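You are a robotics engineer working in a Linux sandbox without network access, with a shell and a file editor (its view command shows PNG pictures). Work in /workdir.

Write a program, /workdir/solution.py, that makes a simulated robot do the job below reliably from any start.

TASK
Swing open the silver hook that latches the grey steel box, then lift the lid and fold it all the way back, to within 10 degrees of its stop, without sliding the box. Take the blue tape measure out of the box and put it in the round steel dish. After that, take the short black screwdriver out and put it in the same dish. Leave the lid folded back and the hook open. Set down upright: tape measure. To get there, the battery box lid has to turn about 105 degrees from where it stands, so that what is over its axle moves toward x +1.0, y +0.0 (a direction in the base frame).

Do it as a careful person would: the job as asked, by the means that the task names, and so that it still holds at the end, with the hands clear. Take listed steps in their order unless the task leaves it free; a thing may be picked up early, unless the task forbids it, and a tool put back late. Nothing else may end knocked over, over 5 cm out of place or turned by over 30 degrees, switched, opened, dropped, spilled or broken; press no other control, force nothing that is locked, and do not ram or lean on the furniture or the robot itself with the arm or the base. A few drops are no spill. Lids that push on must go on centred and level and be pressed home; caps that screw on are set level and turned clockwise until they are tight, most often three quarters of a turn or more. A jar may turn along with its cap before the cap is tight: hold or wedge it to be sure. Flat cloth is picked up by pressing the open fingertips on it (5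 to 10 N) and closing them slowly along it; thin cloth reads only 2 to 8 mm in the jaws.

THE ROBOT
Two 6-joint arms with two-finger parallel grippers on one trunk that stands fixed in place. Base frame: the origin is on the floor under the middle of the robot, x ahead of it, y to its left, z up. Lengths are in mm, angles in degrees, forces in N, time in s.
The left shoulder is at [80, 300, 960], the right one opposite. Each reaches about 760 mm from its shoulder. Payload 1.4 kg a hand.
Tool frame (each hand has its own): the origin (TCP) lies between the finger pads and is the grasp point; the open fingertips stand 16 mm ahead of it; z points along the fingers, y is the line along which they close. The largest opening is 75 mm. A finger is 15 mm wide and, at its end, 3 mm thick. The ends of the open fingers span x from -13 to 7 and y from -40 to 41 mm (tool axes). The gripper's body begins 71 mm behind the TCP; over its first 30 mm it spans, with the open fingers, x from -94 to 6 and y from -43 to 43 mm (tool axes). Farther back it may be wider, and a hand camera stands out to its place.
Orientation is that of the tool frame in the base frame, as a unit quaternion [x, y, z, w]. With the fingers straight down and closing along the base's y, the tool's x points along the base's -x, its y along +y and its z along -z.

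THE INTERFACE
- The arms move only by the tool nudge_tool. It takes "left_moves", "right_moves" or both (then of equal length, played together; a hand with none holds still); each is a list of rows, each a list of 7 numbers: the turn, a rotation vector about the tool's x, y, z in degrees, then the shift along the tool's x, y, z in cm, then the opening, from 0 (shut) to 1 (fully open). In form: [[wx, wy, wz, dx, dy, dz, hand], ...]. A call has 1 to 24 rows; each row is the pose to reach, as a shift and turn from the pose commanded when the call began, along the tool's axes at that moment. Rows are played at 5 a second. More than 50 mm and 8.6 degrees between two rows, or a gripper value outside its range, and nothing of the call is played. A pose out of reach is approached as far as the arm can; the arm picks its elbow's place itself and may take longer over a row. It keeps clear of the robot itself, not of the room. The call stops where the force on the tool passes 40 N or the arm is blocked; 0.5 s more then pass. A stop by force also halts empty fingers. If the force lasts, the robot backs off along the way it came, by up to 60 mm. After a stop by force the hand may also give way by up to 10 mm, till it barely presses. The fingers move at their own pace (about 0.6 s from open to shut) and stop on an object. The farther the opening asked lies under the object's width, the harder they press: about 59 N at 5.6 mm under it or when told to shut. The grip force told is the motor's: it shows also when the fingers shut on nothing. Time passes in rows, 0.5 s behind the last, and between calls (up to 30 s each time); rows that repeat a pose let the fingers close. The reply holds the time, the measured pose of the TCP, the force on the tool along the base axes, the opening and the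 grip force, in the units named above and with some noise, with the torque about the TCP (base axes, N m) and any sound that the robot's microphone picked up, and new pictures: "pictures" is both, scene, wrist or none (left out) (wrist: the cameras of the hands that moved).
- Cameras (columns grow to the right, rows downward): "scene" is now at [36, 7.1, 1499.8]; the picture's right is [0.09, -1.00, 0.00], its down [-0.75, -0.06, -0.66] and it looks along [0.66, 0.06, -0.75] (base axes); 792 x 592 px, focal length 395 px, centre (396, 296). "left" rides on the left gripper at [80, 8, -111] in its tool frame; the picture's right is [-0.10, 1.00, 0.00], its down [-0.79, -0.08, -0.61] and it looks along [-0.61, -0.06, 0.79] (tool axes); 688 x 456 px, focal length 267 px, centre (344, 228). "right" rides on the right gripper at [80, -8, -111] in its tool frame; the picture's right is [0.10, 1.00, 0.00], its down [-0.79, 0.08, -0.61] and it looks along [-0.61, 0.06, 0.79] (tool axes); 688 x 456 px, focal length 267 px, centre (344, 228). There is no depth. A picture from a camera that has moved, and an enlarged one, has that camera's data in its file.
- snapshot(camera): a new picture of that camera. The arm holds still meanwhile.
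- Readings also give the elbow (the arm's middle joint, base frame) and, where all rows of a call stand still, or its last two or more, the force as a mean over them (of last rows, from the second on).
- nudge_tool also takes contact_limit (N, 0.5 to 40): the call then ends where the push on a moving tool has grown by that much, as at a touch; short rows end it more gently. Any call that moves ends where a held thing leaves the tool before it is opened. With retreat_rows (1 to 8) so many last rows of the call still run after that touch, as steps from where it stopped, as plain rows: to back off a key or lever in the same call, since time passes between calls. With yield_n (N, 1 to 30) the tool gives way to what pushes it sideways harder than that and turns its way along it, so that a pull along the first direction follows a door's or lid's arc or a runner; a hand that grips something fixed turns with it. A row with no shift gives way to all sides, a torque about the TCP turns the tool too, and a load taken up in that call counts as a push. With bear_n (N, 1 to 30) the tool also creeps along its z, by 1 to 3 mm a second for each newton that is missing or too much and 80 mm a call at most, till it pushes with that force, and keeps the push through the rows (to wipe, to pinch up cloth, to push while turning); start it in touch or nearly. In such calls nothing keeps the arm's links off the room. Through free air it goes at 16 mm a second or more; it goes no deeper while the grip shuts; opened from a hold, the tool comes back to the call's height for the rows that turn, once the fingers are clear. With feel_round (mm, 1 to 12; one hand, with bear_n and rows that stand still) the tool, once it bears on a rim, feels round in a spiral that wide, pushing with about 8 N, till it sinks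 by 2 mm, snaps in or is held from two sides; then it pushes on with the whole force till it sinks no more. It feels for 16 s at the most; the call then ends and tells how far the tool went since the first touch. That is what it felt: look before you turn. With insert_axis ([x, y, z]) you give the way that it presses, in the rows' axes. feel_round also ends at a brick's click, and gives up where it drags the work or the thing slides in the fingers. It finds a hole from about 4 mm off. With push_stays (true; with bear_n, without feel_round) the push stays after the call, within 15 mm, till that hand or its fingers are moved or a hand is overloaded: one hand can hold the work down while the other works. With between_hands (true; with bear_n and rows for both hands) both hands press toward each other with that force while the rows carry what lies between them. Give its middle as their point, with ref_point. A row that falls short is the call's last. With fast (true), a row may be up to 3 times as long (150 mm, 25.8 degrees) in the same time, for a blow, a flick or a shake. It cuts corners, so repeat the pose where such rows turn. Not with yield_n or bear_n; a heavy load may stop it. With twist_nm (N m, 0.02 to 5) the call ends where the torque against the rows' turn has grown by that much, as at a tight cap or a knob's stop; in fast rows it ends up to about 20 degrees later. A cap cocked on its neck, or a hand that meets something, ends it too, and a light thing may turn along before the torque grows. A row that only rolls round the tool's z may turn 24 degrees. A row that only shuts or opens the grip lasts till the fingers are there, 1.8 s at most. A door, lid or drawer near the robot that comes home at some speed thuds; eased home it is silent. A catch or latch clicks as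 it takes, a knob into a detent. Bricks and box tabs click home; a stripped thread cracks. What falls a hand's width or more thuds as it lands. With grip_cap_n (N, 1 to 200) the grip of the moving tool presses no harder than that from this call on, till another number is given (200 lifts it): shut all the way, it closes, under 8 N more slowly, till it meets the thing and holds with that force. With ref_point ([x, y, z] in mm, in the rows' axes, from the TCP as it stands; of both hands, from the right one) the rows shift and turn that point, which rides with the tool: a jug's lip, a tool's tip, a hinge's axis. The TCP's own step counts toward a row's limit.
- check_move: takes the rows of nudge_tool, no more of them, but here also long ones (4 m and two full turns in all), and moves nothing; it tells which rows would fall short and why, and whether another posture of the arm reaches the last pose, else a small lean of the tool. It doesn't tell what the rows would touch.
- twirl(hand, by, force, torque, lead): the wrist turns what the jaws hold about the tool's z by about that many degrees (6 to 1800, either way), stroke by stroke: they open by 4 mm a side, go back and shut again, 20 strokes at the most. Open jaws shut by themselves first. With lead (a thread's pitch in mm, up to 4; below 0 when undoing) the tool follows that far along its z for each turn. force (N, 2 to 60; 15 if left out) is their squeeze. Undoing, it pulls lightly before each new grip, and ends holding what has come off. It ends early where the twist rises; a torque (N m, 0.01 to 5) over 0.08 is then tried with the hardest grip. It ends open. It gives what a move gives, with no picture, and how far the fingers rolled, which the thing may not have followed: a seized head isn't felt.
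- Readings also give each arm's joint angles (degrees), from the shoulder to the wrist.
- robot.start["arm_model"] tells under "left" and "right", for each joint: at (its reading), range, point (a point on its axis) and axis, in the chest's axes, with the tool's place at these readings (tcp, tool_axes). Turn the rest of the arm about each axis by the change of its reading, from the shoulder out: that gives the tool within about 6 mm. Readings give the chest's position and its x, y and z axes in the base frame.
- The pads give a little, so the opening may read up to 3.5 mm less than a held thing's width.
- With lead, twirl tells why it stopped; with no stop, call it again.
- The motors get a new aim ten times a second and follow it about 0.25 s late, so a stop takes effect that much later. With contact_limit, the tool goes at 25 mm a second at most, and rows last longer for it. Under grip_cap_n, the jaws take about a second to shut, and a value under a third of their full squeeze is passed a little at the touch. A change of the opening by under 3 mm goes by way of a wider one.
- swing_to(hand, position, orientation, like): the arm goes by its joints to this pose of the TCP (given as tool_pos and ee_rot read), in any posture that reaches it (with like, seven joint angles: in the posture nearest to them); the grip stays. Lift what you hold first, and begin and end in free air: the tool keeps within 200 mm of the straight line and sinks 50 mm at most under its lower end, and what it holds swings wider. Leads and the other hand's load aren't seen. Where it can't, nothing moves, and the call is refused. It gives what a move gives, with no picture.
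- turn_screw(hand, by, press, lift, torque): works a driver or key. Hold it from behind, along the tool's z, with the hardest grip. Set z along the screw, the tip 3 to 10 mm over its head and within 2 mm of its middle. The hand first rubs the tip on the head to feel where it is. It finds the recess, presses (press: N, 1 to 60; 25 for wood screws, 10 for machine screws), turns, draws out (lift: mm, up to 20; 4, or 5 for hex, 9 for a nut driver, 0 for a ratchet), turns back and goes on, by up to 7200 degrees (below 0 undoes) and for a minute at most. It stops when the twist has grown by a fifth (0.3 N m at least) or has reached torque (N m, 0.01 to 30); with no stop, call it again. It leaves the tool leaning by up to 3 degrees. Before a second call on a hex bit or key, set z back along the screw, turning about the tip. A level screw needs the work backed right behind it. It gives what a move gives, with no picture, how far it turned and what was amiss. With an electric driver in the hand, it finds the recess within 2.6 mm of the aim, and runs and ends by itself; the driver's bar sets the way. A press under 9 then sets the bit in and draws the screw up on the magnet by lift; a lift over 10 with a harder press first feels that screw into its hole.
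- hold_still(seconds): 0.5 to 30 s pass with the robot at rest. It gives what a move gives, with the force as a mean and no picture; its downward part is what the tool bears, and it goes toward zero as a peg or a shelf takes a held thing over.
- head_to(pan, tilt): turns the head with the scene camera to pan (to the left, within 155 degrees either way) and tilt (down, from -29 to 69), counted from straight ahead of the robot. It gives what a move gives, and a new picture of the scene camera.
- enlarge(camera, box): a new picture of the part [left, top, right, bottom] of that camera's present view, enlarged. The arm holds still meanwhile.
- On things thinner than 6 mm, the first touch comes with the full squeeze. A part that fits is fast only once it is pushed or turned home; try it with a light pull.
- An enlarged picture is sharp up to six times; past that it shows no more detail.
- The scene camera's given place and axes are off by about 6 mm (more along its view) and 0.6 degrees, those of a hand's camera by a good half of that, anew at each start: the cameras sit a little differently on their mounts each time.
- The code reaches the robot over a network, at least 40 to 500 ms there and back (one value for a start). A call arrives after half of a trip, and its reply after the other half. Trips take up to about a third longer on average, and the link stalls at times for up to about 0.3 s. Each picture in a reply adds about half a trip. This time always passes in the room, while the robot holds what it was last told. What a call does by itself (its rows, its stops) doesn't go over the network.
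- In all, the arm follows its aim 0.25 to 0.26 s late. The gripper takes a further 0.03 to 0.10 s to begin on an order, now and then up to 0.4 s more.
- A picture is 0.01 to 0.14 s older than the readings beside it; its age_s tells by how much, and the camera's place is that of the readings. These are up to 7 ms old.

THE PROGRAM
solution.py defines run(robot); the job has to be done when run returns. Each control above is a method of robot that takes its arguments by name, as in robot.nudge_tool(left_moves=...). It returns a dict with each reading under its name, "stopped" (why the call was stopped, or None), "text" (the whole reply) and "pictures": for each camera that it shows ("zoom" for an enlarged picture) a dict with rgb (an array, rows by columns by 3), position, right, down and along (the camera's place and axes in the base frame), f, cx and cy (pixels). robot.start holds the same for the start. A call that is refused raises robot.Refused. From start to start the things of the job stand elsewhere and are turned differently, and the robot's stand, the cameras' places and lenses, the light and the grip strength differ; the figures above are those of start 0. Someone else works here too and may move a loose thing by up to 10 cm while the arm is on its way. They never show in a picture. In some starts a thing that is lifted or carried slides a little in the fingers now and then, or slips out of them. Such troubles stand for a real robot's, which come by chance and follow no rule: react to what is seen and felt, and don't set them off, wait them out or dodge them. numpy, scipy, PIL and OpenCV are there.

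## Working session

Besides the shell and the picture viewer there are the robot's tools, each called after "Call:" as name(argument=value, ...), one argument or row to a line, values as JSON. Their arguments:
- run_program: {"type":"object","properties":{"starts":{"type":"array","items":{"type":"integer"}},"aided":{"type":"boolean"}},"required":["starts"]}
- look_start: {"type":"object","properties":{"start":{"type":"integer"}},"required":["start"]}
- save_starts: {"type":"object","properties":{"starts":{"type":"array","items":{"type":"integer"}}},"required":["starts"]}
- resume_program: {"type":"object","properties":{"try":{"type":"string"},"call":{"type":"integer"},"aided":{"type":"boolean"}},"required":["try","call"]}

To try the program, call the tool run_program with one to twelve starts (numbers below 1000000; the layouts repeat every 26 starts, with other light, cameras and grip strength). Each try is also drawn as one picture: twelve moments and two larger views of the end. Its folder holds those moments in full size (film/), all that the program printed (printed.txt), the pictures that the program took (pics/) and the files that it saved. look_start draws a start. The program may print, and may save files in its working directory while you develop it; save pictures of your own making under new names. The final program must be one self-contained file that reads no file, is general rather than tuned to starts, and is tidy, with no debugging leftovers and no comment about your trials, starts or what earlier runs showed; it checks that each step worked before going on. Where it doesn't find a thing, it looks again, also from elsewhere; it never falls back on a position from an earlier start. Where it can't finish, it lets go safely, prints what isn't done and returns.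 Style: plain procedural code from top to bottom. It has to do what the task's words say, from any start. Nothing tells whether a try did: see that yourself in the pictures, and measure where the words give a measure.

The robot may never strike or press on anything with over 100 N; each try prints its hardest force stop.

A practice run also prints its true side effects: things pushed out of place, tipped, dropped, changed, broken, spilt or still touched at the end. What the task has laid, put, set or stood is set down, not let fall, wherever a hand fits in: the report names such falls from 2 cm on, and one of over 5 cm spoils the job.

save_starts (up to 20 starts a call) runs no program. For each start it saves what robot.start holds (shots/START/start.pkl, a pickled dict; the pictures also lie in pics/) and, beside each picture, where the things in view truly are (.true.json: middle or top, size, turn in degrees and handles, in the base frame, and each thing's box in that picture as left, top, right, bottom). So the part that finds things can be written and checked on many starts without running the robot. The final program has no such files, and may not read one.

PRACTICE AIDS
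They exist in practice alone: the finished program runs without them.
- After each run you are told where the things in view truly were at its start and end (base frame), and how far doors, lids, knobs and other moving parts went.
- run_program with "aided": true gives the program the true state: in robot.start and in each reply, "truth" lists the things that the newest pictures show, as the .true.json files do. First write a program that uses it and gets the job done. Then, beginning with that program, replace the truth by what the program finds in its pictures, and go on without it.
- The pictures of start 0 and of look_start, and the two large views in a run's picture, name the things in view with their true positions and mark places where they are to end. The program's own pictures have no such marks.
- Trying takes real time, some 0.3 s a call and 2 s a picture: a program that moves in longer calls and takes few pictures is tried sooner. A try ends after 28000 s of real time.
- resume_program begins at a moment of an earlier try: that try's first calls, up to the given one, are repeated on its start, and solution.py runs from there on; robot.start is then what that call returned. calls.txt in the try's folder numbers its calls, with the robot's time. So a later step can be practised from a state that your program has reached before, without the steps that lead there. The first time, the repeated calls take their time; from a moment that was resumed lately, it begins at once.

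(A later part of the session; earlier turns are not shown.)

```bash
cd /workdir/dev; cat p80_box.py
```

```text
# ---------------------------------------------------------------- the box

def raise_arms(rig):
    """Lifts both hands straight up, then swings the arms out of the head's view."""
    for hand in SIDE:
        T = rig["command"][hand]
        play(rig, hand, [shifted(T, UP * max(0.0, 1010 - T[2, 3]))], opening=FULL_OPENING)
        regain(rig, hand)
        now = joints_for(hand, rig["command"][hand])[0]
        play(rig, hand, list(tool_at(hand, joint_line(now, PARKED, 5)[1:])), 45)


def locate_box(rig, pan):
    """Finds the shut box from the head, turning the head if need be."""
    for turn in (0, -45, 45, -90, 90):
        aim = np.radians(pan + turn)
        fits = find_box(face(rig, (560 * np.cos(aim), 560 * np.sin(aim), 850)))
        if fits[0][2] < 0.72:
            continue
        place = fits[0][0]
        view = face(rig, (place[0], place[1], 850))
        view = head_view(rig, frame_round(view, apply(flat_frame(*place), corners_of((-135, -215, TABLE), (120, 215, 920)))))
        fits = [fit_box_from_head(view, place + (0, 0, flip)) for flip in (0, 180)]
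        place, camera, share, _ = max(fits, key=lambda fit: (fit[2] - 0.5) * fit[3])
        if share > 0.7:
            rig["world"]["box"] = flat_frame(*place)
            rig["head_error"] = inv(view["pose"]) @ camera
            return
    raise GiveUp("the box was not found")


def view_of_box(rig):
    return view_of(rig, (-135, -215, TABLE), (180, 215, 1000))


def plan_hook(world, hand):
    """A sweep of the shut fingertips that pushes the hook's tab round to its stop."""
    box = world["box"]
    options = combinations(range(-60, 61, 10), range(45, 96, 10), range(-20, 61, 20))
    rotations = tool_axes(*options.T)
    tips = finger_points(0, 2.0)
    tips = np.einsum("nij,kj->nki", rotations, tips[tips[:, 2] > -25])
    depth = -113.0 - tips[..., 0].max(axis=1)
    tips[..., 0] += depth[:, None]
    engaged = tips[..., 0] > -120.5
    angles = np.arange(-15.0, HOOK_STOP + 6, 5)
    origins = np.zeros((len(options), len(angles), 3))
    for k, angle in enumerate(angles):
        turn = hook_frame(np.clip(angle, 0, HOOK_STOP))
        normal = turn[:3, 1]
        lead = np.where(engaged, tips @ normal, 1e3)
        weight = np.exp(-(lead - lead.min(axis=1, keepdims=True)) / 1.5)
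        touch = (tips * weight[..., None]).sum(axis=1) / weight.sum(axis=1)[:, None]
        touch += normal * (lead.min(axis=1) - touch @ normal)[:, None]
        origins[:, k] = apply(turn, (0, -8.3, 886.0)) - normal * 0.5 * (angle - np.clip(angle, 0, HOOK_STOP)) - touch
    origins[..., 0] = depth[:, None]
    tools = box @ frames(rotations[:, None], origins)
    room = joints_for(hand, tools)[1].min(axis=1)
    usable = room > 4
    if not usable.any():
        return None
    options, tools, room = options[usable], tools[usable], room[usable]
    balls = hand_balls(hand, 0)
    gap = np.min([clearance(world, hand, tools[:, k], balls[balls[:, 2] < -10], ("hook",)) for k in (0, 9, -1)], axis=0)
    score = np.minimum(gap, 18) + np.minimum(room, 20) / 2 - np.abs(options - (0, 70, 20)) @ (0.15, 0.15, 0.04)
    best = np.argmax(np.where(gap > 7, score, -1e3))
    return {"hand": hand, "score": score[best], "poses": tools[best], "option": options[best]} if gap[best] > 7 else None


def front_look(world, hand, point, near):
    """A pose from which the hand's camera sees much of the box's front round a point, as like the pose near as can be."""
    options = combinations(range(-60, 61, 10), range(20, 61, 10), range(-40, 41, 20), (45, 70), (0, 30))
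    tools = world["box"] @ frames(tool_axes(*options[:, :3].T), point + np.c_[-options[:, 3], 0 * options[:, 3], options[:, 4]])
    usable = joints_for(hand, tools)[1] > 6
    options, tools = options[usable], tools[usable]
    gap = clearance(world, hand, tools, hand_balls(hand, FULL_OPENING))
    unlike = norm(spin_of(tools[:, :3, :3] @ near[:3, :3].T))
    score = np.minimum(gap, 30) - np.abs(options - (0, 40, 0, 45, 0)) @ (0.15, 0.3, 0.1, 0.1, 0.1) - 0.1 * unlike
    if not len(score) or gap[np.argmax(score)] < 15:
        raise GiveUp("the box's front is out of reach")
    return tools[np.argmax(score)]


def look_at_front(rig, hand, point, near):
    """Takes the hand before the box's front and finds its true pose there."""
    set_fingers(rig, hand, FULL_OPENING, 1)
    for shift in ((0, 0, 0), (-10, 40, 10), (-10, -40, 10)):
        travel(rig, hand, front_look(rig["world"], hand, np.add(point, shift), near))
        view, box_seen = locate_hand(rig, hand)
        if box_seen:
            return view
    raise GiveUp("the hand's camera does not find the box")


def come_up_to(rig, hand, pose):
    """Brings the shut fingertips to a pose at the box's front, checking their place by the camera on the way."""
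    back = -rig["world"]["box"][:3, 0]
    set_fingers(rig, hand, 0)
    travel(rig, hand, shifted(pose, 45 * back))
    glide(rig, hand, [shifted(pose, 24 * back)])
    locate_hand(rig, hand, 0.5)
    settle(rig, hand, shifted(pose, 24 * back))
    glide(rig, hand, [pose], 8)
    settle(rig, hand, pose)


def open_hook(rig):
    world = rig["world"]
    plan = best_plan([plan_hook(world, hand) for hand in SIDE])
    if plan is None:
        raise GiveUp("the hook is out of reach")
    hand, poses = plan["hand"], plan["poses"]
    look_at_front(rig, hand, (-124, -10, 880), poses[0])
    for attempt in range(4):
        come_up_to(rig, hand, poses[0])
        ways = unit(np.gradient(poses[:, :3, 3], axis=0))
        play(rig, hand, pushing(rig, hand, poses, ways * np.linspace(0.5, 2.2 + 0.7 * attempt, len(poses))[:, None]), 8)
        glide(rig, hand, [poses[-7], shifted(poses[-7], -45 * world["box"][:3, 0])], 10)
        angle = hook_angle(world, look_at_front(rig, hand, (-124, -20, 875), poses[0]))
        if angle is None:
            park(rig, hand)
            angle = hook_angle(world, view_of_box(rig))
        world["hook"] = np.clip(angle or 0.0, 0, HOOK_STOP)
        if world["hook"] > HOOK_STOP - 5 - 4 * attempt:
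            return
    raise GiveUp("the hook does not stay open")


def lid_poses(world, options, angles):
    """Poses at which the shut fingertips lie under the lid's lip, for each option and each angle of the lid."""
    share = np.clip(angles / LID_TIPPED, 0, 1)
    heading, tilt = (options[:, k:k + 1] + (options[:, k + 3:k + 4] - options[:, k:k + 1]) * share for k in (0, 1))
    axes = tool_axes(heading, tilt, options[:, 2:3])
    lids = np.array([lid_frame(angle) for angle in angles])
    on_lid = lids[:, :3, :3].transpose(0, 2, 1) @ axes
    ends = np.array([(x, side * thick, z) for z, far, thick in FINGER_CUTS[:2] for x in (far, 7) for side in (1, -1)], float)
    u, z = on_lid[..., 0, :] @ ends.T, on_lid[..., 2, :] @ ends.T
    origins = np.stack([-106.5 - u[..., :4].max(axis=-1), 95 - 16 * on_lid[..., 1, 2], 899 - z.max(axis=-1)], axis=-1)
    return world["box"] @ lids @ frames(on_lid, origins)


def plan_lid(world, hand):
    """An arc of the shut fingertips that lifts the lid by its lip and takes it past its balance."""
    options = combinations(range(-60, 61, 10), range(55, 96, 10), (-110, -90, -70, -50, 50, 70, 90, 110), range(-60, 61, 15), range(65, 111, 15))
    options = options[joints_for(hand, lid_poses(world, options, np.zeros(1)))[1][:, 0] > 3]
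    angles = np.linspace(0, LID_TIPPED, 6)
    tools = lid_poses(world, options, angles)
    room = joints_for(hand, tools)[1].min(axis=1)
    slope = np.degrees(np.arccos(np.abs(tools[:, 0, 2, 1]).clip(0, 1)))
    bounds = np.where(room > 3, 0.6 * (np.minimum(room, 15) - 15), -np.inf) - 0.008 * slope ** 2
    bounds -= np.abs(options[:, [0, 3, 4]] - (0, 0, 95)) @ (0.1, 0.04, 0.04)
    balls = hand_balls(hand, 0)

    def rate(batch):
        gaps = [clearance(dict(world, lid=angle), hand, tools[batch, k], balls[balls[:, 2] < -25]) for k, angle in enumerate(angles)]
        return gap_score(np.min(gaps, axis=0), 3, 14)

    best, score = best_of(bounds, rate)
    return None if best is None else {"hand": hand, "score": score, "option": options[best]}


def lid_is_back(rig):
    """Looks whether the lid is at its stop or shut, and where the box now stands."""
    world, view = rig["world"], view_of_box(rig)
    place = np.r_[world["box"][:2, 3], spin_of(world["box"][:3, :3])[2]]
    fits = {angle: fit_box_from_head(view, place, angle, 0.3) for angle in (0.0, LID_STOP)}
    world["lid"] = max(fits, key=lambda angle: fits[angle][2])
    place, camera, share, _ = fits[world["lid"]]
    if share < 0.65:
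        raise GiveUp("the box no longer looks as it should")
    world["box"] = flat_frame(*place)
    rig["head_error"] = rig["head_error"] @ inv(view["pose"]) @ camera
    return world["lid"] == LID_STOP


def open_lid(rig):
    world = rig["world"]
    plan = best_plan([plan_lid(dict(world, joints={hand: PARKED for hand in SIDE}), hand) for hand in SIDE])
    if plan is None:
        raise GiveUp("the lid is out of reach")
    hand = plan["hand"]
    park(rig, OTHER[hand])
    for attempt in range(3):
        angles = np.linspace(0, LID_TIPPED, 37)
        poses = lid_poses(world, plan["option"][None], angles)[0]
        look_at_front(rig, hand, (-124, 95, 890), poses[0])
        come_up_to(rig, hand, shifted(poses[0], -6 * UP))
        lids = np.array([world["box"] @ lid_frame(angle) for angle in angles])
        lifts = LID_WEIGHT * np.cos(np.radians(angles + 5)) * np.minimum(1, 0.3 + angles / 7)
        inward = (2.2 + attempt) * np.interp(angles, (25, 60, 75, 88), (0, 1, 1, 0))
        commands = pushing(rig, hand, poses, lifts[:, None] * lids[:, :3, 2] + inward[:, None] * lids[:, :3, 0])
        for part in np.array_split(np.arange(len(poses)), 7):
            if not play(rig, hand, commands[part], 11) or norm(true_pose(rig, hand)[:3, 3] - poses[part[-1], :3, 3]) > 30:
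                glide(rig, hand, poses[part[0]::-1], 11)
                break
        glide(rig, hand, [true_pose(rig, hand) @ frame(None, (0, 0, -30))])
        world["lid"] = LID_STOP
        park(rig, hand)
        if lid_is_back(rig):
            return
    raise GiveUp("the lid does not open")


def check_box(rig):
    """Makes sure that the lid is still folded back and, where the head can see it, that the hook is still open."""
    park_both(rig)
    if not lid_is_back(rig):
        raise GiveUp("the lid has fallen shut")
    angle = hook_angle(rig["world"], view_of_box(rig))
    if angle is not None and angle < HOOK_STOP - 25:
        raise GiveUp("the hook has swung back")
```

```bash
cd /workdir/dev; ls; wc -l p[0-9]*.py; cat build.sh; cat ed.py; grep -n '"option' p[0-9]*.py
```

```text
brief.py
brief2.py
build.sh
devwrap.py
dish.pkl
droptest.py
ed.py
f1.pkl
f2.pkl
fing.py
fing2.py
handviz.py
handviz2.py
kin_probe.py
lib.py
mc1.txt
mkresume.py
mont.py
o1.txt
o2.txt
old_p86.txt
p0_head.py
p1_arm.py
p2_vis.py
p3_box.py
p4_world.py
p50_scene.py
p55_things.py
p6_move.py
p7_look.py
p80_box.py
p86_plan.py
p88_carry.py
p9_run.py
rect.py
replay.py
t_again.py
t_ahead.py
t_any.py
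t_bias.py
t_carry.py
t_d2.py
t_depth.py
t_diag.py
t_disc.py
t_dish.py
t_drag.py
t_false.py
t_find.py
t_find2.py
t_fit.py
t_fit2.py
t_flat.py
t_held.py
t_kin.py
t_lid.py
t_map.py
t_mc.py
t_plan.py
t_plate.py
t_rect2.py
t_scene.py
t_shape.py
t_stance.py
t_stiff.py
util.py
    98 p0_head.py
    92 p1_arm.py
   186 p2_vis.py
    85 p3_box.py
   161 p4_world.py
    76 p50_scene.py
   225 p55_things.py
   199 p6_move.py
   145 p7_look.py
   212 p80_box.py
   271 p86_plan.py
   267 p88_carry.py
    63 p9_run.py
  2080 total
#!/bin/sh
cd /workdir/dev
cat p[0-9]*.py > ../solution.py
[ "$1" = final ] || cat devwrap.py >> ../solution.py
python3 -c "import ast;ast.parse(open('../solution.py').read())"
def sub(f,a,b,n=1):
    s=open(f).read();assert s.count(a)>=1 and (n==0 or s.count(a)==n),(f,a[:60],s.count(a));open(f,"w").write(s.replace(a,b))
def cut(f,a,b,new):
    """replace from the start of a up to (not including) b; b=None: to the end"""
    s=open(f).read();i=s.index(a);j=len(s) if b is None else s.index(b,i+1);open(f,"w").write(s[:i]+new+s[j:])
p80_box.py:68:    return {"hand": hand, "score": score[best], "poses": tools[best], "option": options[best]} if gap[best] > 7 else None
p80_box.py:160:    return None if best is None else {"hand": hand, "score": score, "option": options[best]}
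p80_box.py:186:        poses = lid_poses(world, plan["option"][None], angles)[0]
p86_plan.py:130:            "options": np.c_[LEANS[flat][leans], options[:, 1:], depth, slack][keep]}
p86_plan.py:149:                          "held": inv(table["squares"][row]), "askew": inv(table["tools"][row]), "option": table["options"][row]})
p86_plan.py:170:    return {"tool": tools[best], "spot": poses[best // len(skews)], "score": score, "option": skews[best % len(skews)]}
```

```bash
cd /workdir; cat dev/t_carry.py; cat dev/devwrap.py
```

```text
from t_plan import *
import sys
def sim(w,name,log):
    for k in range(5):
        t=time.time()
        try: p=plan_move(w,name)
        except GiveUp as e: log.append("GIVEUP");return False
        if p is None: log.append("NONE %.0fs"%(time.time()-t));return False
        if p["drag"] is not None:
            pt=apply(w["things"][name],GRIP_POINT[name])
            w["things"][name]=p["drag"]@w["things"][name]
            S=inv(w["box"])@w["things"][name]
            log.append("drag %s %.0f %s->(%d,%d,%d) %.0fs"%(p["hand"][0],p["score"],str(p["option"].astype(int).tolist()).replace(" ",""),S[0,3],S[1,3],spin_of(S[:3,:3])[2],time.time()-t));continue
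        way=best_set_down(w,p["hand"],name,p["held"],p["rests"] or spots_in_dish(w,name,p["short"]),75. if lies_flat(w["things"][name]) else RELEASE_OPENING)
        if way is None: log.append("no way");return False
        w["things"][name]=way["spot"];S=inv(w["box"])@way["spot"]@inv(STANCE[lies_flat(way["spot"])])
        log.append(("F" if lies_flat(way["spot"]) else "")+"%s %.0f o%d%s->(%d,%d,%d) %.0f %.0fs"%(p["hand"][0],p["score"],p["opening"],str(p["option"].astype(int).tolist()).replace(" ",""),S[0,3],S[1,3],spin_of(S[:3,:3])[2],way["score"],time.time()-t))
        if p["rests"] is None: log.append("short %d"%p["short"]);return True
if __name__=="__main__":
  for i in map(int,sys.argv[1:]):
    w=mkworld(i,105.,70.)
    w["things"]={TAPE:w["box"]@flat_frame(-11,-50,-90,764),DRIVER:w["box"]@flat_frame(-10,60,-90,764)}
    for name in (TAPE,DRIVER):
        log=[];sim(w,name,log);print("L%d"%i,name[:4]," | ".join(log),flush=True)


# ---------------------------------------------------------------- DEV ONLY
import time as _time, pickle as _pickle
np.set_printoptions(precision=1, suppress=True, linewidth=200)
_run, _play, _fit = run, play, fit_edges
_S = {"n": 0, "log": [], "t0": _time.process_time(), "fits": []}


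class _Spy:
    def __init__(self, robot):
        self._r = robot
    def __getattr__(self, name):
        a = getattr(self._r, name)
        if name in ("start", "Refused") or not callable(a):
            return a
        def call(**kw):
            _S["n"] += 1
            r = a(**kw)
            if "time" in r: _S["t"] = r["time"]
            if r.get("truth") and r.get("pictures"):
                _S["truth"] = r["truth"]
                _truth(r["truth"])
            for line in r.get("text", "").split("\n"):
                if not line.startswith(("left_", "right_", "time", "chest", "head pan")) and any(w in line.lower() for w in ("out of reach", "sound", "thud", "click", "hear", "micro", "left the", "slid", "stop")): _say("TEXT", line[:200])
            if r.get("stopped"): _say("TEXT STOP", name, repr(r["stopped"]), " | ".join(l for l in r["text"].split("\n") if not l.startswith(("left_", "right_", "time", "chest", "head pan")))[:500])
            return r
        return call


def _pose(B, P):
    if P is None: return None
    S = inv(B) @ P
    if lies_flat(S): S = S @ inv(STANCE[True]); S[2, 3] += 1000
    return np.r_[S[:3, 3], np.degrees(np.arctan2(S[1, 0], S[0, 0]))]


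def _truth(T):
    T = {t["name"]: t for t in T}
    if "battery box hook" in T:
        h = T["battery box hook"]; a = np.array(h["axis"]); p = np.array(h["pivot"]) + 106 * a
        _S["B"] = flat_frame(p[0], p[1], np.degrees(np.arctan2(a[1], a[0])))
    if "B" not in _S: return
    out = {}
    for n, t in T.items():
        if n in ("tape measure", "stubby screwdriver", "steel parts dish"):
            out[n[:4]] = "%s tilt %s" % (_pose(_S["B"], flat_frame(t["centre"][0], t["centre"][1], t["yaw"], t["foot_top_z"][0])).round().astype(int).tolist(), t["tilt"])
        elif "battery box" in n and "now" in t: out[n[-4:]] = t["now"]
    out["box"] = _pose(np.eye(4), _S["B"]).round()[[0, 1, 3]].tolist()
    new = {k: v for k, v in out.items() if _S.setdefault("last", {}).get(k) != v}
    _S["last"].update(out)
    if new: _say("    TRUTH", new)


def _say(*a):
    with open("log.txt", "a") as f:
        print("[%d %.0fs]" % (_S["n"], _S.get("t", 0)), *a, file=f)


def play(rig, hand, poses, step=25.0, opening=None):
    import sys
    _S["rig"] = rig
    q0 = rig["world"]["joints"][hand]
    r = _play(rig, hand, poses, step, opening)
    f = sys._getframe(1)
    f = f.f_back if f.f_code.co_name == "sweep" else f
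    who = f.f_code.co_name + "<" + f.f_back.f_code.co_name
    B = rig["world"]["box"] if rig["world"]["box"] is not None else np.eye(4)
    err = (rig["read"][hand][:3, 3] - poses[-1][:3, 3]) @ B[:3, :3]
    _say(who, hand[0], "at", apply(inv(B), true_pose(rig, hand)[:3, 3]), "lag", err, "F", rig["force"][hand] @ B[:3, :3], "w", rig["width"][hand], "" if r else "STOPPED")
    _S["log"].append((hand, who, q0, joints_for(hand, poses[-1])[0], joints_for(hand, rig["read"][hand])[0]))
    return r


def fit_edges(view, model, mean, sigma, search=2, ceiling=1.0):
    import sys
    out = _fit(view, model, mean, sigma, search, ceiling)
    f = sys._getframe(1)
    while f.f_code.co_name.startswith("<") or f.f_code.co_name == "best_fit": f = f.f_back
    if f.f_code.co_name not in ("hook_angle", "fit_thing", "fit_box_from_head", "find_dish"):
        _say("  fit", f.f_code.co_name, out[0], "share %.2f n %d" % out[1:3], "se", out[3])
    return out


def _traced(name, show):
    import sys
    g = sys._getframe(0).f_globals
    if name not in g: return
    fn = g[name]
    def call(*a, **k):
        t = _time.process_time()
        out = fn(*a, **k)
        _say("  " + name, show(out, a), "cpu %.1f" % (_time.process_time() - t))
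        return out
    g[name] = call


def _plan(p, a):
    return None if p is None else {k: (np.round(v, 1).tolist() if not isinstance(v, str) else v) for k, v in p.items() if k in ("hand", "score", "option", "opening")} | {"rest": p.get("rests") is not None, "drag": p.get("drag") is not None}


_traced("hook_angle", lambda o, a: o)
_traced("fit_box_from_head", lambda o, a: (o[0], round(o[2], 2), o[3], a[2:]))
_traced("find_thing", lambda o, a: (a[2], best_plan(o) and (_pose(a[0]["box"], best_plan(o)["pose"]), "sc%d" % (100 * best_plan(o)["score"]))))
_traced("see_again", lambda o, a: (a[2], _pose(a[0]["box"], o)))
_traced("fit_thing", lambda o, a: (a[2][:4], _pose(a[0]["box"], o[0]), round(o[1], 2)))
_traced("find_dish", lambda o, a: o is not None and apply(inv(a[0]["box"]), (*o, 0)))
_traced("locate_dish", lambda o, a: (o, apply(inv(a[0]["world"]["box"]), (*a[0]["world"]["dish"], 0))))
_traced("lower_to_rest", lambda o, a: (round(float(o),1), "planned", _pose(a[0]["world"]["box"], a[2])))
_traced("take_hold", lambda o, a: (o, a[1]))
_traced("lift", lambda o, a: (o, a[1]))
_traced("free_path", lambda o, a: o and len(o))
for _n in [n for n in list(globals()) if n.startswith("plan_")]:
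    _traced(_n, _plan)
for _n in ("hand_view", "head_view", "face"):
    def _keep(o, a):
        rig = a[0]
        _S["fits"].append((_S["n"], o["pose"], {k: v for k, v in rig["world"].items()}, dict(rig["bias"]), dict(rig["mount"]), dict(rig["read"]), dict(rig["width"]), rig["head_error"], _S.get("truth"), dict(rig["held"])))
        _S["fits"][-1] = _pickle.loads(_pickle.dumps(_S["fits"][-1]))
        return ""
    _traced(_n, _keep)


_bsd, _see_load = best_set_down, see_load


def see_load(rig, hand, view):
    before = rig["held"][hand]
    _see_load(rig, hand, view)
    name, now = rig["held"][hand]
    if rig["held"][hand] is not before:
        _say("  in_hand SLID", name, apply(now, GRIP_POINT[name]) - apply(before[1], GRIP_POINT[name]), spin_of(now[:3, :3] @ before[1][:3, :3].T))


def best_set_down(*a):
    import sys
    o = _bsd(*a)
    if sys._getframe(1).f_code.co_name == "set_down":
        _say("  best_set_down", _plan(o, a), o and _pose(a[0]["box"], o["spot"]))
    return o


def run(robot):
    try:
        _run(_Spy(robot))
    finally:
        _say("end cpu %.0f" % (_time.process_time() - _S["t0"]))
        _pickle.dump({"log": _S["log"], "views": _S["fits"]}, open("dev.pkl", "wb"))


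_run2 = run


def run(robot):
    import sys
    g = sys._getframe(0).f_globals
    if "left" not in robot.start.get("pictures", {}):
        robot.start.setdefault("pictures", {}).update(left=None, right=None)
        def load(rig, pan):
            R, w = _RESUME, rig["world"]
            w.update(box=np.array(R["box"]), lid=R["lid"], hook=R["hook"], dish=np.array(R["dish"]))
            rig["bias"].update({k: np.array(v) for k, v in R["bias"].items()})
            rig["mount"].update({k: np.array(v) for k, v in R["mount"].items()})
            rig["head_error"] = np.array(R["head_error"])
            g["locate_box"] = real
        real = g["locate_box"]
        nothing = lambda *a: None
        g.update(calibrate_camera=nothing, raise_arms=nothing, locate_box=load, open_hook=nothing, open_lid=nothing)
    _run2(robot)
```

```bash
cd /workdir/dev; cp -r /workdir/dev /tmp/dev_bak8; cat p86_plan.py
```

```text
# ---------------------------------------------------------------- planning grips and set-downs

GRIP_POINT = {TAPE: np.array([0.0, 0.0, 34.0]), DRIVER: on_driver_axis(-28)}
# Where a grip may lie from the grip point (x, y, z), and its cost. A flat tape measure fits the jaws sideways only toward its round end.
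GRIP_SHIFTS = {(TAPE, False): [(0, 0, 0, 0), (0, 0, 11, 2.6), (0, 0, 20, 9.5), (0, 0, 27, 16)],
               (TAPE, True): [(0, -1, 0, 0), (0, 18, 0, 0), (0, 22, 0, 2), (0, -1, 8, 3), (0, 18, 8, 3)],
               (DRIVER, False): [(0, 0, 0, 0), (12, 0, -1.5, 2.8)]}
OPENINGS = (46.0, 58.0, 75.0)
LEAST_GAP = 2.0
PAD = np.array([-4.0, 0.0, 3.0])
SQUARED_WIDTH, RELEASE_OPENING = 38.0, 43.0
NEAR, HOVER = 40.0, 95.0
LEANS = {False: combinations((0, 180), (-30, -20, -10, 0, 10, 20, 30, 40, 50, 57, 63)),
         True: combinations((0, 90, 180, 270), range(-30, 51, 10))}
ANY_LEAN = np.zeros(len(LEANS[True]))
STOP_COST = 15.0


def fingertips(opening):
    """Corners of the fingers' front halves, as balls in the tool frame."""
    return np.array([(x, side * (opening / 2 + thick), z, 0) for z, far, thick in FINGER_CUTS[:5] for x in (far, 7) for side in (1, -1)])


def moved_balls(T, balls):
    return np.c_[apply(T, balls[:, :3]), balls[:, 3]]


def lowest(poses, balls):
    """Height of the lowest point of some balls, for each pose."""
    return (poses[:, 2, :3] @ balls[:, :3].T - balls[:, 3]).min(axis=1) + poses[:, 2, 3]


def backed_off(tools, distance):
    """Poses from which the tool comes down between or onto something: up, and a little back along the fingers."""
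    y, z = tools[..., :3, 1], tools[..., :3, 2]
    return frames(tools[..., :3, :3], tools[..., :3, 3] + distance * unit(UP - y * y[..., 2:] - 0.4 * z))


def reach_score(hand, tools):
    """How easily the arm reaches poses and the way to them (0 at best, -inf where it does not).

    What is lacking at the top of that way, the hand can make up for by leaning a little.
    """
    above = backed_off(tools, HOVER)
    nearer = frames(above[:, :3, :3], above[:, :3, 3] + 28 * unit((BASE_X, SIDE[hand] * BASE_Y, SHOULDER_Z) - above[:, :3, 3]))
    there, high, leaning = (joints_for(hand, poses)[1] for poses in (tools, above, nearer))
    room = np.minimum(there, high)
    return np.where(room > 3, 0.6 * (np.minimum(room, 15) - 15), np.where(np.minimum(there, leaning) > 3, -22, -np.inf))


def gap_score(gap, least, wanted):
    return np.where(gap > least, -14 * (np.maximum(wanted - gap, 0) / (wanted - least)) ** 2, -np.inf)


def best_of(bounds, rate):
    """Index and value of the greatest bounds + rate(indices). No rating is above 0, so few are needed."""
    order = np.argsort(-bounds)[:min(900, np.isfinite(bounds).sum())]
    best, value = None, -np.inf
    for first in range(0, len(order), 60):
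        batch = order[first:first + 60]
        if bounds[batch[0]] < value + 2:
            break
        values = bounds[batch] + rate(batch)
        if values.max() > value:
            best, value = batch[np.argmax(values)], values.max()
    return best, value


def best_plan(plans):
    return max(filter(None, plans), key=lambda plan: plan["score"], default=None)


def square_grips(name, flat):
    """Tool poses on a thing, seen from the ground under it, for each lean of the fingers along it."""
    axes = tool_axes(*LEANS[flat].T, 0.0)
    grips = frames(axes, apply(STANCE[flat], GRIP_POINT[name]) - axes @ PAD)
    short = np.maximum(3 - lowest(grips, fingertips(FULL_OPENING)), 0) / -axes[:, 2, 2]
    short = np.minimum(short, 6) if name == DRIVER or flat else np.maximum(LEANS[flat][:, 1] - 50, 0)
    return frames(axes, grips[:, :3, 3] - axes[:, :, 2] * short[:, None])


def room_score(world, hand, name, tools, opening):
    """Rates the room that the hand has at some grips or set-downs and on its way there."""
    balls = hand_balls(hand, opening)
    gap = np.min([clearance(world, hand, backed_off(tools, distance), balls, (name, "floor", "dish")) for distance in (0, NEAR, HOVER)], axis=0)
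    gap = np.minimum(gap, lowest(tools, palm_balls(hand)) - BOX_FLOOR)
    to_dish = (dish_distance(world, centres_of(tools, balls)) - balls[:, 3]).min(axis=1)
    return gap_score(gap, LEAST_GAP, 18) + gap_score(to_dish, 0, 8) / 2


def surface_points(name):
    """Points all over a thing, in its own frame."""
    if name == DRIVER:
        places = np.arange(-47.5, 47, 2.5)
        radii = np.interp(places, *np.transpose(DRIVER_PROFILE + [(5.1, 2.5)]))
        return np.vstack([circle(r, 12) @ np.eye(3)[1:] + on_driver_axis(x) for x, r in zip(places, radii)])
    ring = np.vstack([line_of(a, b, 6)[1:] for a, b in zip(np.roll(TAPE_PROFILE, 1, axis=0), TAPE_PROFILE)]) - (0, 31)
    layers = [(1.0, 0), (1.0, 14), (1.0, -14)] + [(scale, y) for scale in (0.75, 0.5, 0.25) for y in (16.3, -16.3)]
    return np.vstack([np.insert(ring * scale + (0, 31), 1, y, axis=1) for scale, y in layers])


@functools.cache
def grip_table(name, flat, opening):
    """The ways to close the fingers on a thing from an opening, in the thing's frame, and how well each holds.

    A grip may be askew. Where it is only a little so, the fingers square the thing as they close; far askew, it serves only to drag it.
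    """
    places, stance = np.array(GRIP_SHIFTS[name, flat], float), STANCE[flat]
    skew_ranges = ((0,), range(-18, 19, 6)) if flat else (range(-30, 31, 6), range(-90, 91, 15))
    options = combinations(range(len(LEANS[flat])), *skew_ranges, range(len(places)))
    leans, skews, places = options[:, 0].astype(int), options[:, 1:3], places[options[:, 3].astype(int)]
    points, turns = apply(stance, GRIP_POINT[name]) + places[:, :3], Rotation.from_euler("xz", skews, degrees=True).as_matrix()
    squares = frames(np.eye(3), places[:, :3]) @ square_grips(name, flat)[leans]
    tools = frames(turns, points) @ frames(np.eye(3), -points) @ squares
    short = np.maximum(2.5 - lowest(tools, fingertips(opening)), 0) / np.maximum(-tools[:, 2, 2], 0.1)
    back = frames(np.eye(3), short[:, None] * (0, 0, -1))
    depth = points[:, 2] - lowest(squares @ back, fingertips(opening))
    tools, squares = inv(stance) @ tools @ back, inv(stance) @ squares @ back
    keep = depth > 3.5
    x, y, z = np.moveaxis(((surface_points(name) - tools[keep, None, :3, 3]) @ tools[keep, :3, :3]).astype(np.float32), -1, 0)
    passed = (z < 18) & (x < 9 + 0.15 * (16 - z)) & (x > -11 - 1.05 * (16 - z))
    slack = np.full(len(tools), -1.0)
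    slack[keep] = opening / 2 - np.abs(y * passed).max(axis=1)
    scores = gap_score(slack, 3, 5 if flat else 11) / 2 + gap_score(depth, 3.5, 12) - np.abs(LEANS[flat][leans, 1]) / 20 - places[:, 3]
    scores -= 0.02 * skews[:, 0] ** 2 + np.interp(np.abs(skews[:, 1]), (0, 15, 30, 60, 90), (0, 2, 25, 16, 8))
    keep = np.isfinite(scores)
    return {"tools": tools[keep], "squares": squares[keep], "leans": leans[keep], "yaws": skews[keep, 1], "scores": scores[keep],
            "options": np.c_[LEANS[flat][leans], options[:, 1:], depth, slack][keep]}


def best_grip(world, hand, name, pose, onward=ANY_LEAN, least=-np.inf, drag=None):
    """The best grip on a thing at a pose, counting the score of what follows for each lean. It may have to serve for a drag."""
    plans, ends, yaw_limit = [], [np.eye(4)] if drag is None else [np.eye(4), drag], 30 if drag is None else 90
    for opening in OPENINGS:
        table = grip_table(name, lies_flat(pose), opening)
        bounds = table["scores"] + onward[table["leans"]]
        rows = np.flatnonzero((np.abs(table["yaws"]) <= yaw_limit) & (table["scores"] > least) & np.isfinite(bounds))
        rows = rows[joints_for(hand, pose @ table["tools"][rows])[1] > 3]
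        palm = palm_balls(hand)
        rows = rows[(wall_distance(world, centres_of(pose @ table["tools"][rows], palm)) - palm[:, 3] > LEAST_GAP).all(axis=1)]
        tools = pose @ table["tools"][rows]
        best, score = best_of(bounds[rows] + np.min([reach_score(hand, end @ tools) for end in ends], axis=0),
                              lambda batch: np.min([room_score(world, hand, name, end @ tools[batch], opening) for end in ends], axis=0))
        if best is not None:
            row = rows[best]
            plans.append({"hand": hand, "tool": tools[best], "opening": opening, "score": score, "drag": drag,
                          "held": inv(table["squares"][row]), "askew": inv(table["tools"][row]), "option": table["options"][row]})
    return best_plan(plans)


def best_set_down(world, hand, name, held, spots, opening):
    """The best way to set a held thing down on one of some spots (poses and their scores), or None."""
    poses, scores = spots
    stance = STANCE[lies_flat(poses[0])]
    point, held = apply(stance, GRIP_POINT[name]), held @ inv(stance)
    if name == DRIVER:
        skews, costs = combinations(range(-40, 41, 10), range(-30, 31, 10)), (0.004, 0.008)
    else:
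        skews, costs = combinations((0,) if opening == RELEASE_OPENING else (-10, 0, 10), range(-20, 21, 10)), (0.05, 0.008)
    skewed = frames(Rotation.from_euler("xy", skews, degrees=True).as_matrix(), point) @ frame(None, -point) @ inv(held)
    rise = -np.minimum(lowest(skewed, moved_balls(held @ stance, THING_BALLS[name])), lowest(skewed, fingertips(opening)) - 1)
    skewed[:, 2, 3] += rise
    tools = (poses[:, None] @ inv(stance) @ skewed).reshape(-1, 4, 4)
    bounds = (scores[:, None] - skews ** 2 @ costs - np.where(rise < 11, 0.1 * rise ** 2, np.inf)).ravel()
    best, score = best_of(bounds + reach_score(hand, tools), lambda batch: room_score(world, hand, name, tools[batch], opening))
    if best is None:
        return None
    return {"tool": tools[best], "spot": poses[best // len(skews)], "score": score, "option": skews[best % len(skews)]}


def flat_frames(places, yaws, height):
    return frames(Rotation.from_euler("z", yaws[:, None], degrees=True).as_matrix(), np.c_[places, height + 0 * yaws])


def spots_in_dish(world, name, short):
    """Poses at which a thing can rest in the dish (or so far short of that as the hand needs), and their scores.

    The tape measure stands to one side and away from the arm, which leaves the way free for the screwdriver.
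    """
    if name == TAPE:
        options = combinations(range(0, 360, 15), (0,), (-32, 32))
    else:
        options = combinations(range(0, 360, 10), range(-10, 16, 5), range(-36, 37, 4))
    poses = flat_frames(0 * options[:, 1:] + world["dish"], options[:, 0], DISH_FLOOR) @ flat_frames(options[:, 1:], 0 * options[:, 0], 0)
    if name == TAPE:
        away = unit(min((world["dish"] - (BASE_X, side * BASE_Y) for side in SIDE.values()), key=norm))
        bearings = np.degrees(np.arccos(np.clip(unit(poses[:, :2, 3] - world["dish"]) @ away, -1, 1)))
        return frame(None, short * UP) @ poses, -0.15 * np.abs(bearings - 55)
    scores = 0
    for balls, least in ((THING_BALLS[name], 2), (np.array([(-28, y, 24, 0) for y in (-26, 26)]), 0)):
        centres = centres_of(poses, balls)
        to_tape = blocks_distance(centres, world["things"][TAPE], THING_BLOCKS[TAPE]) - balls[:, 3]
        scores += gap_score((dish_distance(world, centres) - balls[:, 3]).min(axis=1), least, 8) / 2
        scores += gap_score(to_tape.min(axis=1), 3, 12 if least else 24) / 2
    keep = np.argsort(-scores)[:60]
    return frame(None, short * UP) @ poses[keep], scores[keep]


def rests(world, name, flat=False):
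    """Poses in the box and on the bench beside it at which a thing can be put down for a new grip, and their scores."""
    places = [(-10, -125), (-10, -60), (0, 10), (-110, -270), (-75, -255), (10, -255)]
    options = np.array([(u, v, yaw) for u, v in places for yaw in range(0, 180 if name == TAPE and not flat else 360, 15)], float)
    poses = world["box"] @ flat_frames(options[:, :2], options[:, 2], np.where(options[:, 1] < -195, TABLE, BOX_FLOOR)) @ STANCE[flat]
    balls = THING_BALLS[name]
    poses = poses[(room_distance(world, centres_of(poses, balls), (name, "floor")) - balls[:, 3]).min(axis=1) > 10]
    return poses, np.zeros(len(poses))


def ways_onward(world, name, flat, spots):
    """For each hand and each lean of its fingers on a thing, the score of the best way to set it down on some spots."""
    table, scores = grip_table(name, flat, FULL_OPENING), {hand: np.full(len(LEANS[flat]), -np.inf) for hand in SIDE}
    for lean in np.unique(table["leans"]):
        held = inv(table["squares"][np.argmax(np.where(table["leans"] == lean, table["scores"], -np.inf))])
        for hand in SIDE:
            way = best_set_down(world, hand, name, held, spots, FULL_OPENING if flat else RELEASE_OPENING)
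            scores[hand][lean] = way["score"] if way else -np.inf
    return scores


def plan_move(world, name):
    """The next grip on a thing and the spots to take it to: in the dish or, if need be, on the way to it.

    The plan is worked backward from the dish. A tape measure that lies flat is stood up at a stop on the way.
    """
    pose = world["things"][name]
    if not any(best_grip(world, hand, name, pose) for hand in SIDE):
        return plan_drag(world, name)
    for short in (0, 15, 30):
        onward = ways_onward(world, name, False, spots_in_dish(world, name, short))
        if np.isfinite(list(onward.values())).any():
            break
    else:
        raise GiveUp(f"no place in the dish is within reach for the {name}")

    def best_from(start, least=-np.inf):
        return best_plan([best_grip(world, hand, name, start, onward[hand], least) for hand in SIDE])

    best, spots, flat = None, None, False
    for stops in range(4):
        plan = best_from(pose) if flat == lies_flat(pose) else None
        best = best_plan([best, plan and dict(plan, rests=spots, short=short)])
        if stops == 2 + flat or best and best["score"] > max(scores.max() for scores in onward.values()) - 2 * STOP_COST:
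            return best or plan_drag(world, name)
        poses = rests(world, name, flat)[0]
        scores = np.array([plan["score"] - STOP_COST if plan else -np.inf for plan in (best_from(rest, -10) for rest in poses)])
        spots = poses, scores
        if name == TAPE and not flat:
            spots = np.concatenate([poses, poses @ flat_frame(0, 0, 180)]), np.tile(scores, 2)
        flat = lies_flat(pose)
        onward = ways_onward(world, name, flat, spots)


def plan_drag(world, name):
    """A grip on a thing that lies where it cannot be gripped firmly, and the way to drag it to where it can."""
    pose, balls, drags = world["things"][name], THING_BALLS[name], []
    point = apply(pose, GRIP_POINT[name])
    for du, dv, turn in combinations((-55, -30, 0, 30, 55), (-40, 0, 40), (-30, 0, 30)):
        shift = world["box"][:3, :3] @ (du, dv, 0)
        moves = np.array([frame(None, share * shift) @ turn_about(point, (0, 0, share * turn)) for share in (0.25, 0.5, 0.75, 1)])
        gaps = (room_distance(world, centres_of(moves @ pose, balls), (name, "floor")) - balls[:, 3]).min(axis=1)
        if (du or dv or turn) and gaps.min() > 0 and gaps[-1] > 8 and apply(inv(world["box"]), point + shift)[0] > -115:
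            after = best_plan([best_grip(world, hand, name, moves[-1] @ pose, least=-10) for hand in SIDE])
            if after:
                drags.append((after["score"] - abs(turn) / 10 - norm(shift) / 20, moves[-1]))
    plans = []
    for score, drag in sorted(drags, key=lambda entry: -entry[0])[:12]:
        plan = best_plan([best_grip(world, hand, name, pose, drag=drag) for hand in SIDE])
        plans.append(plan and dict(plan, score=plan["score"] + score))
    return best_plan(plans)
```

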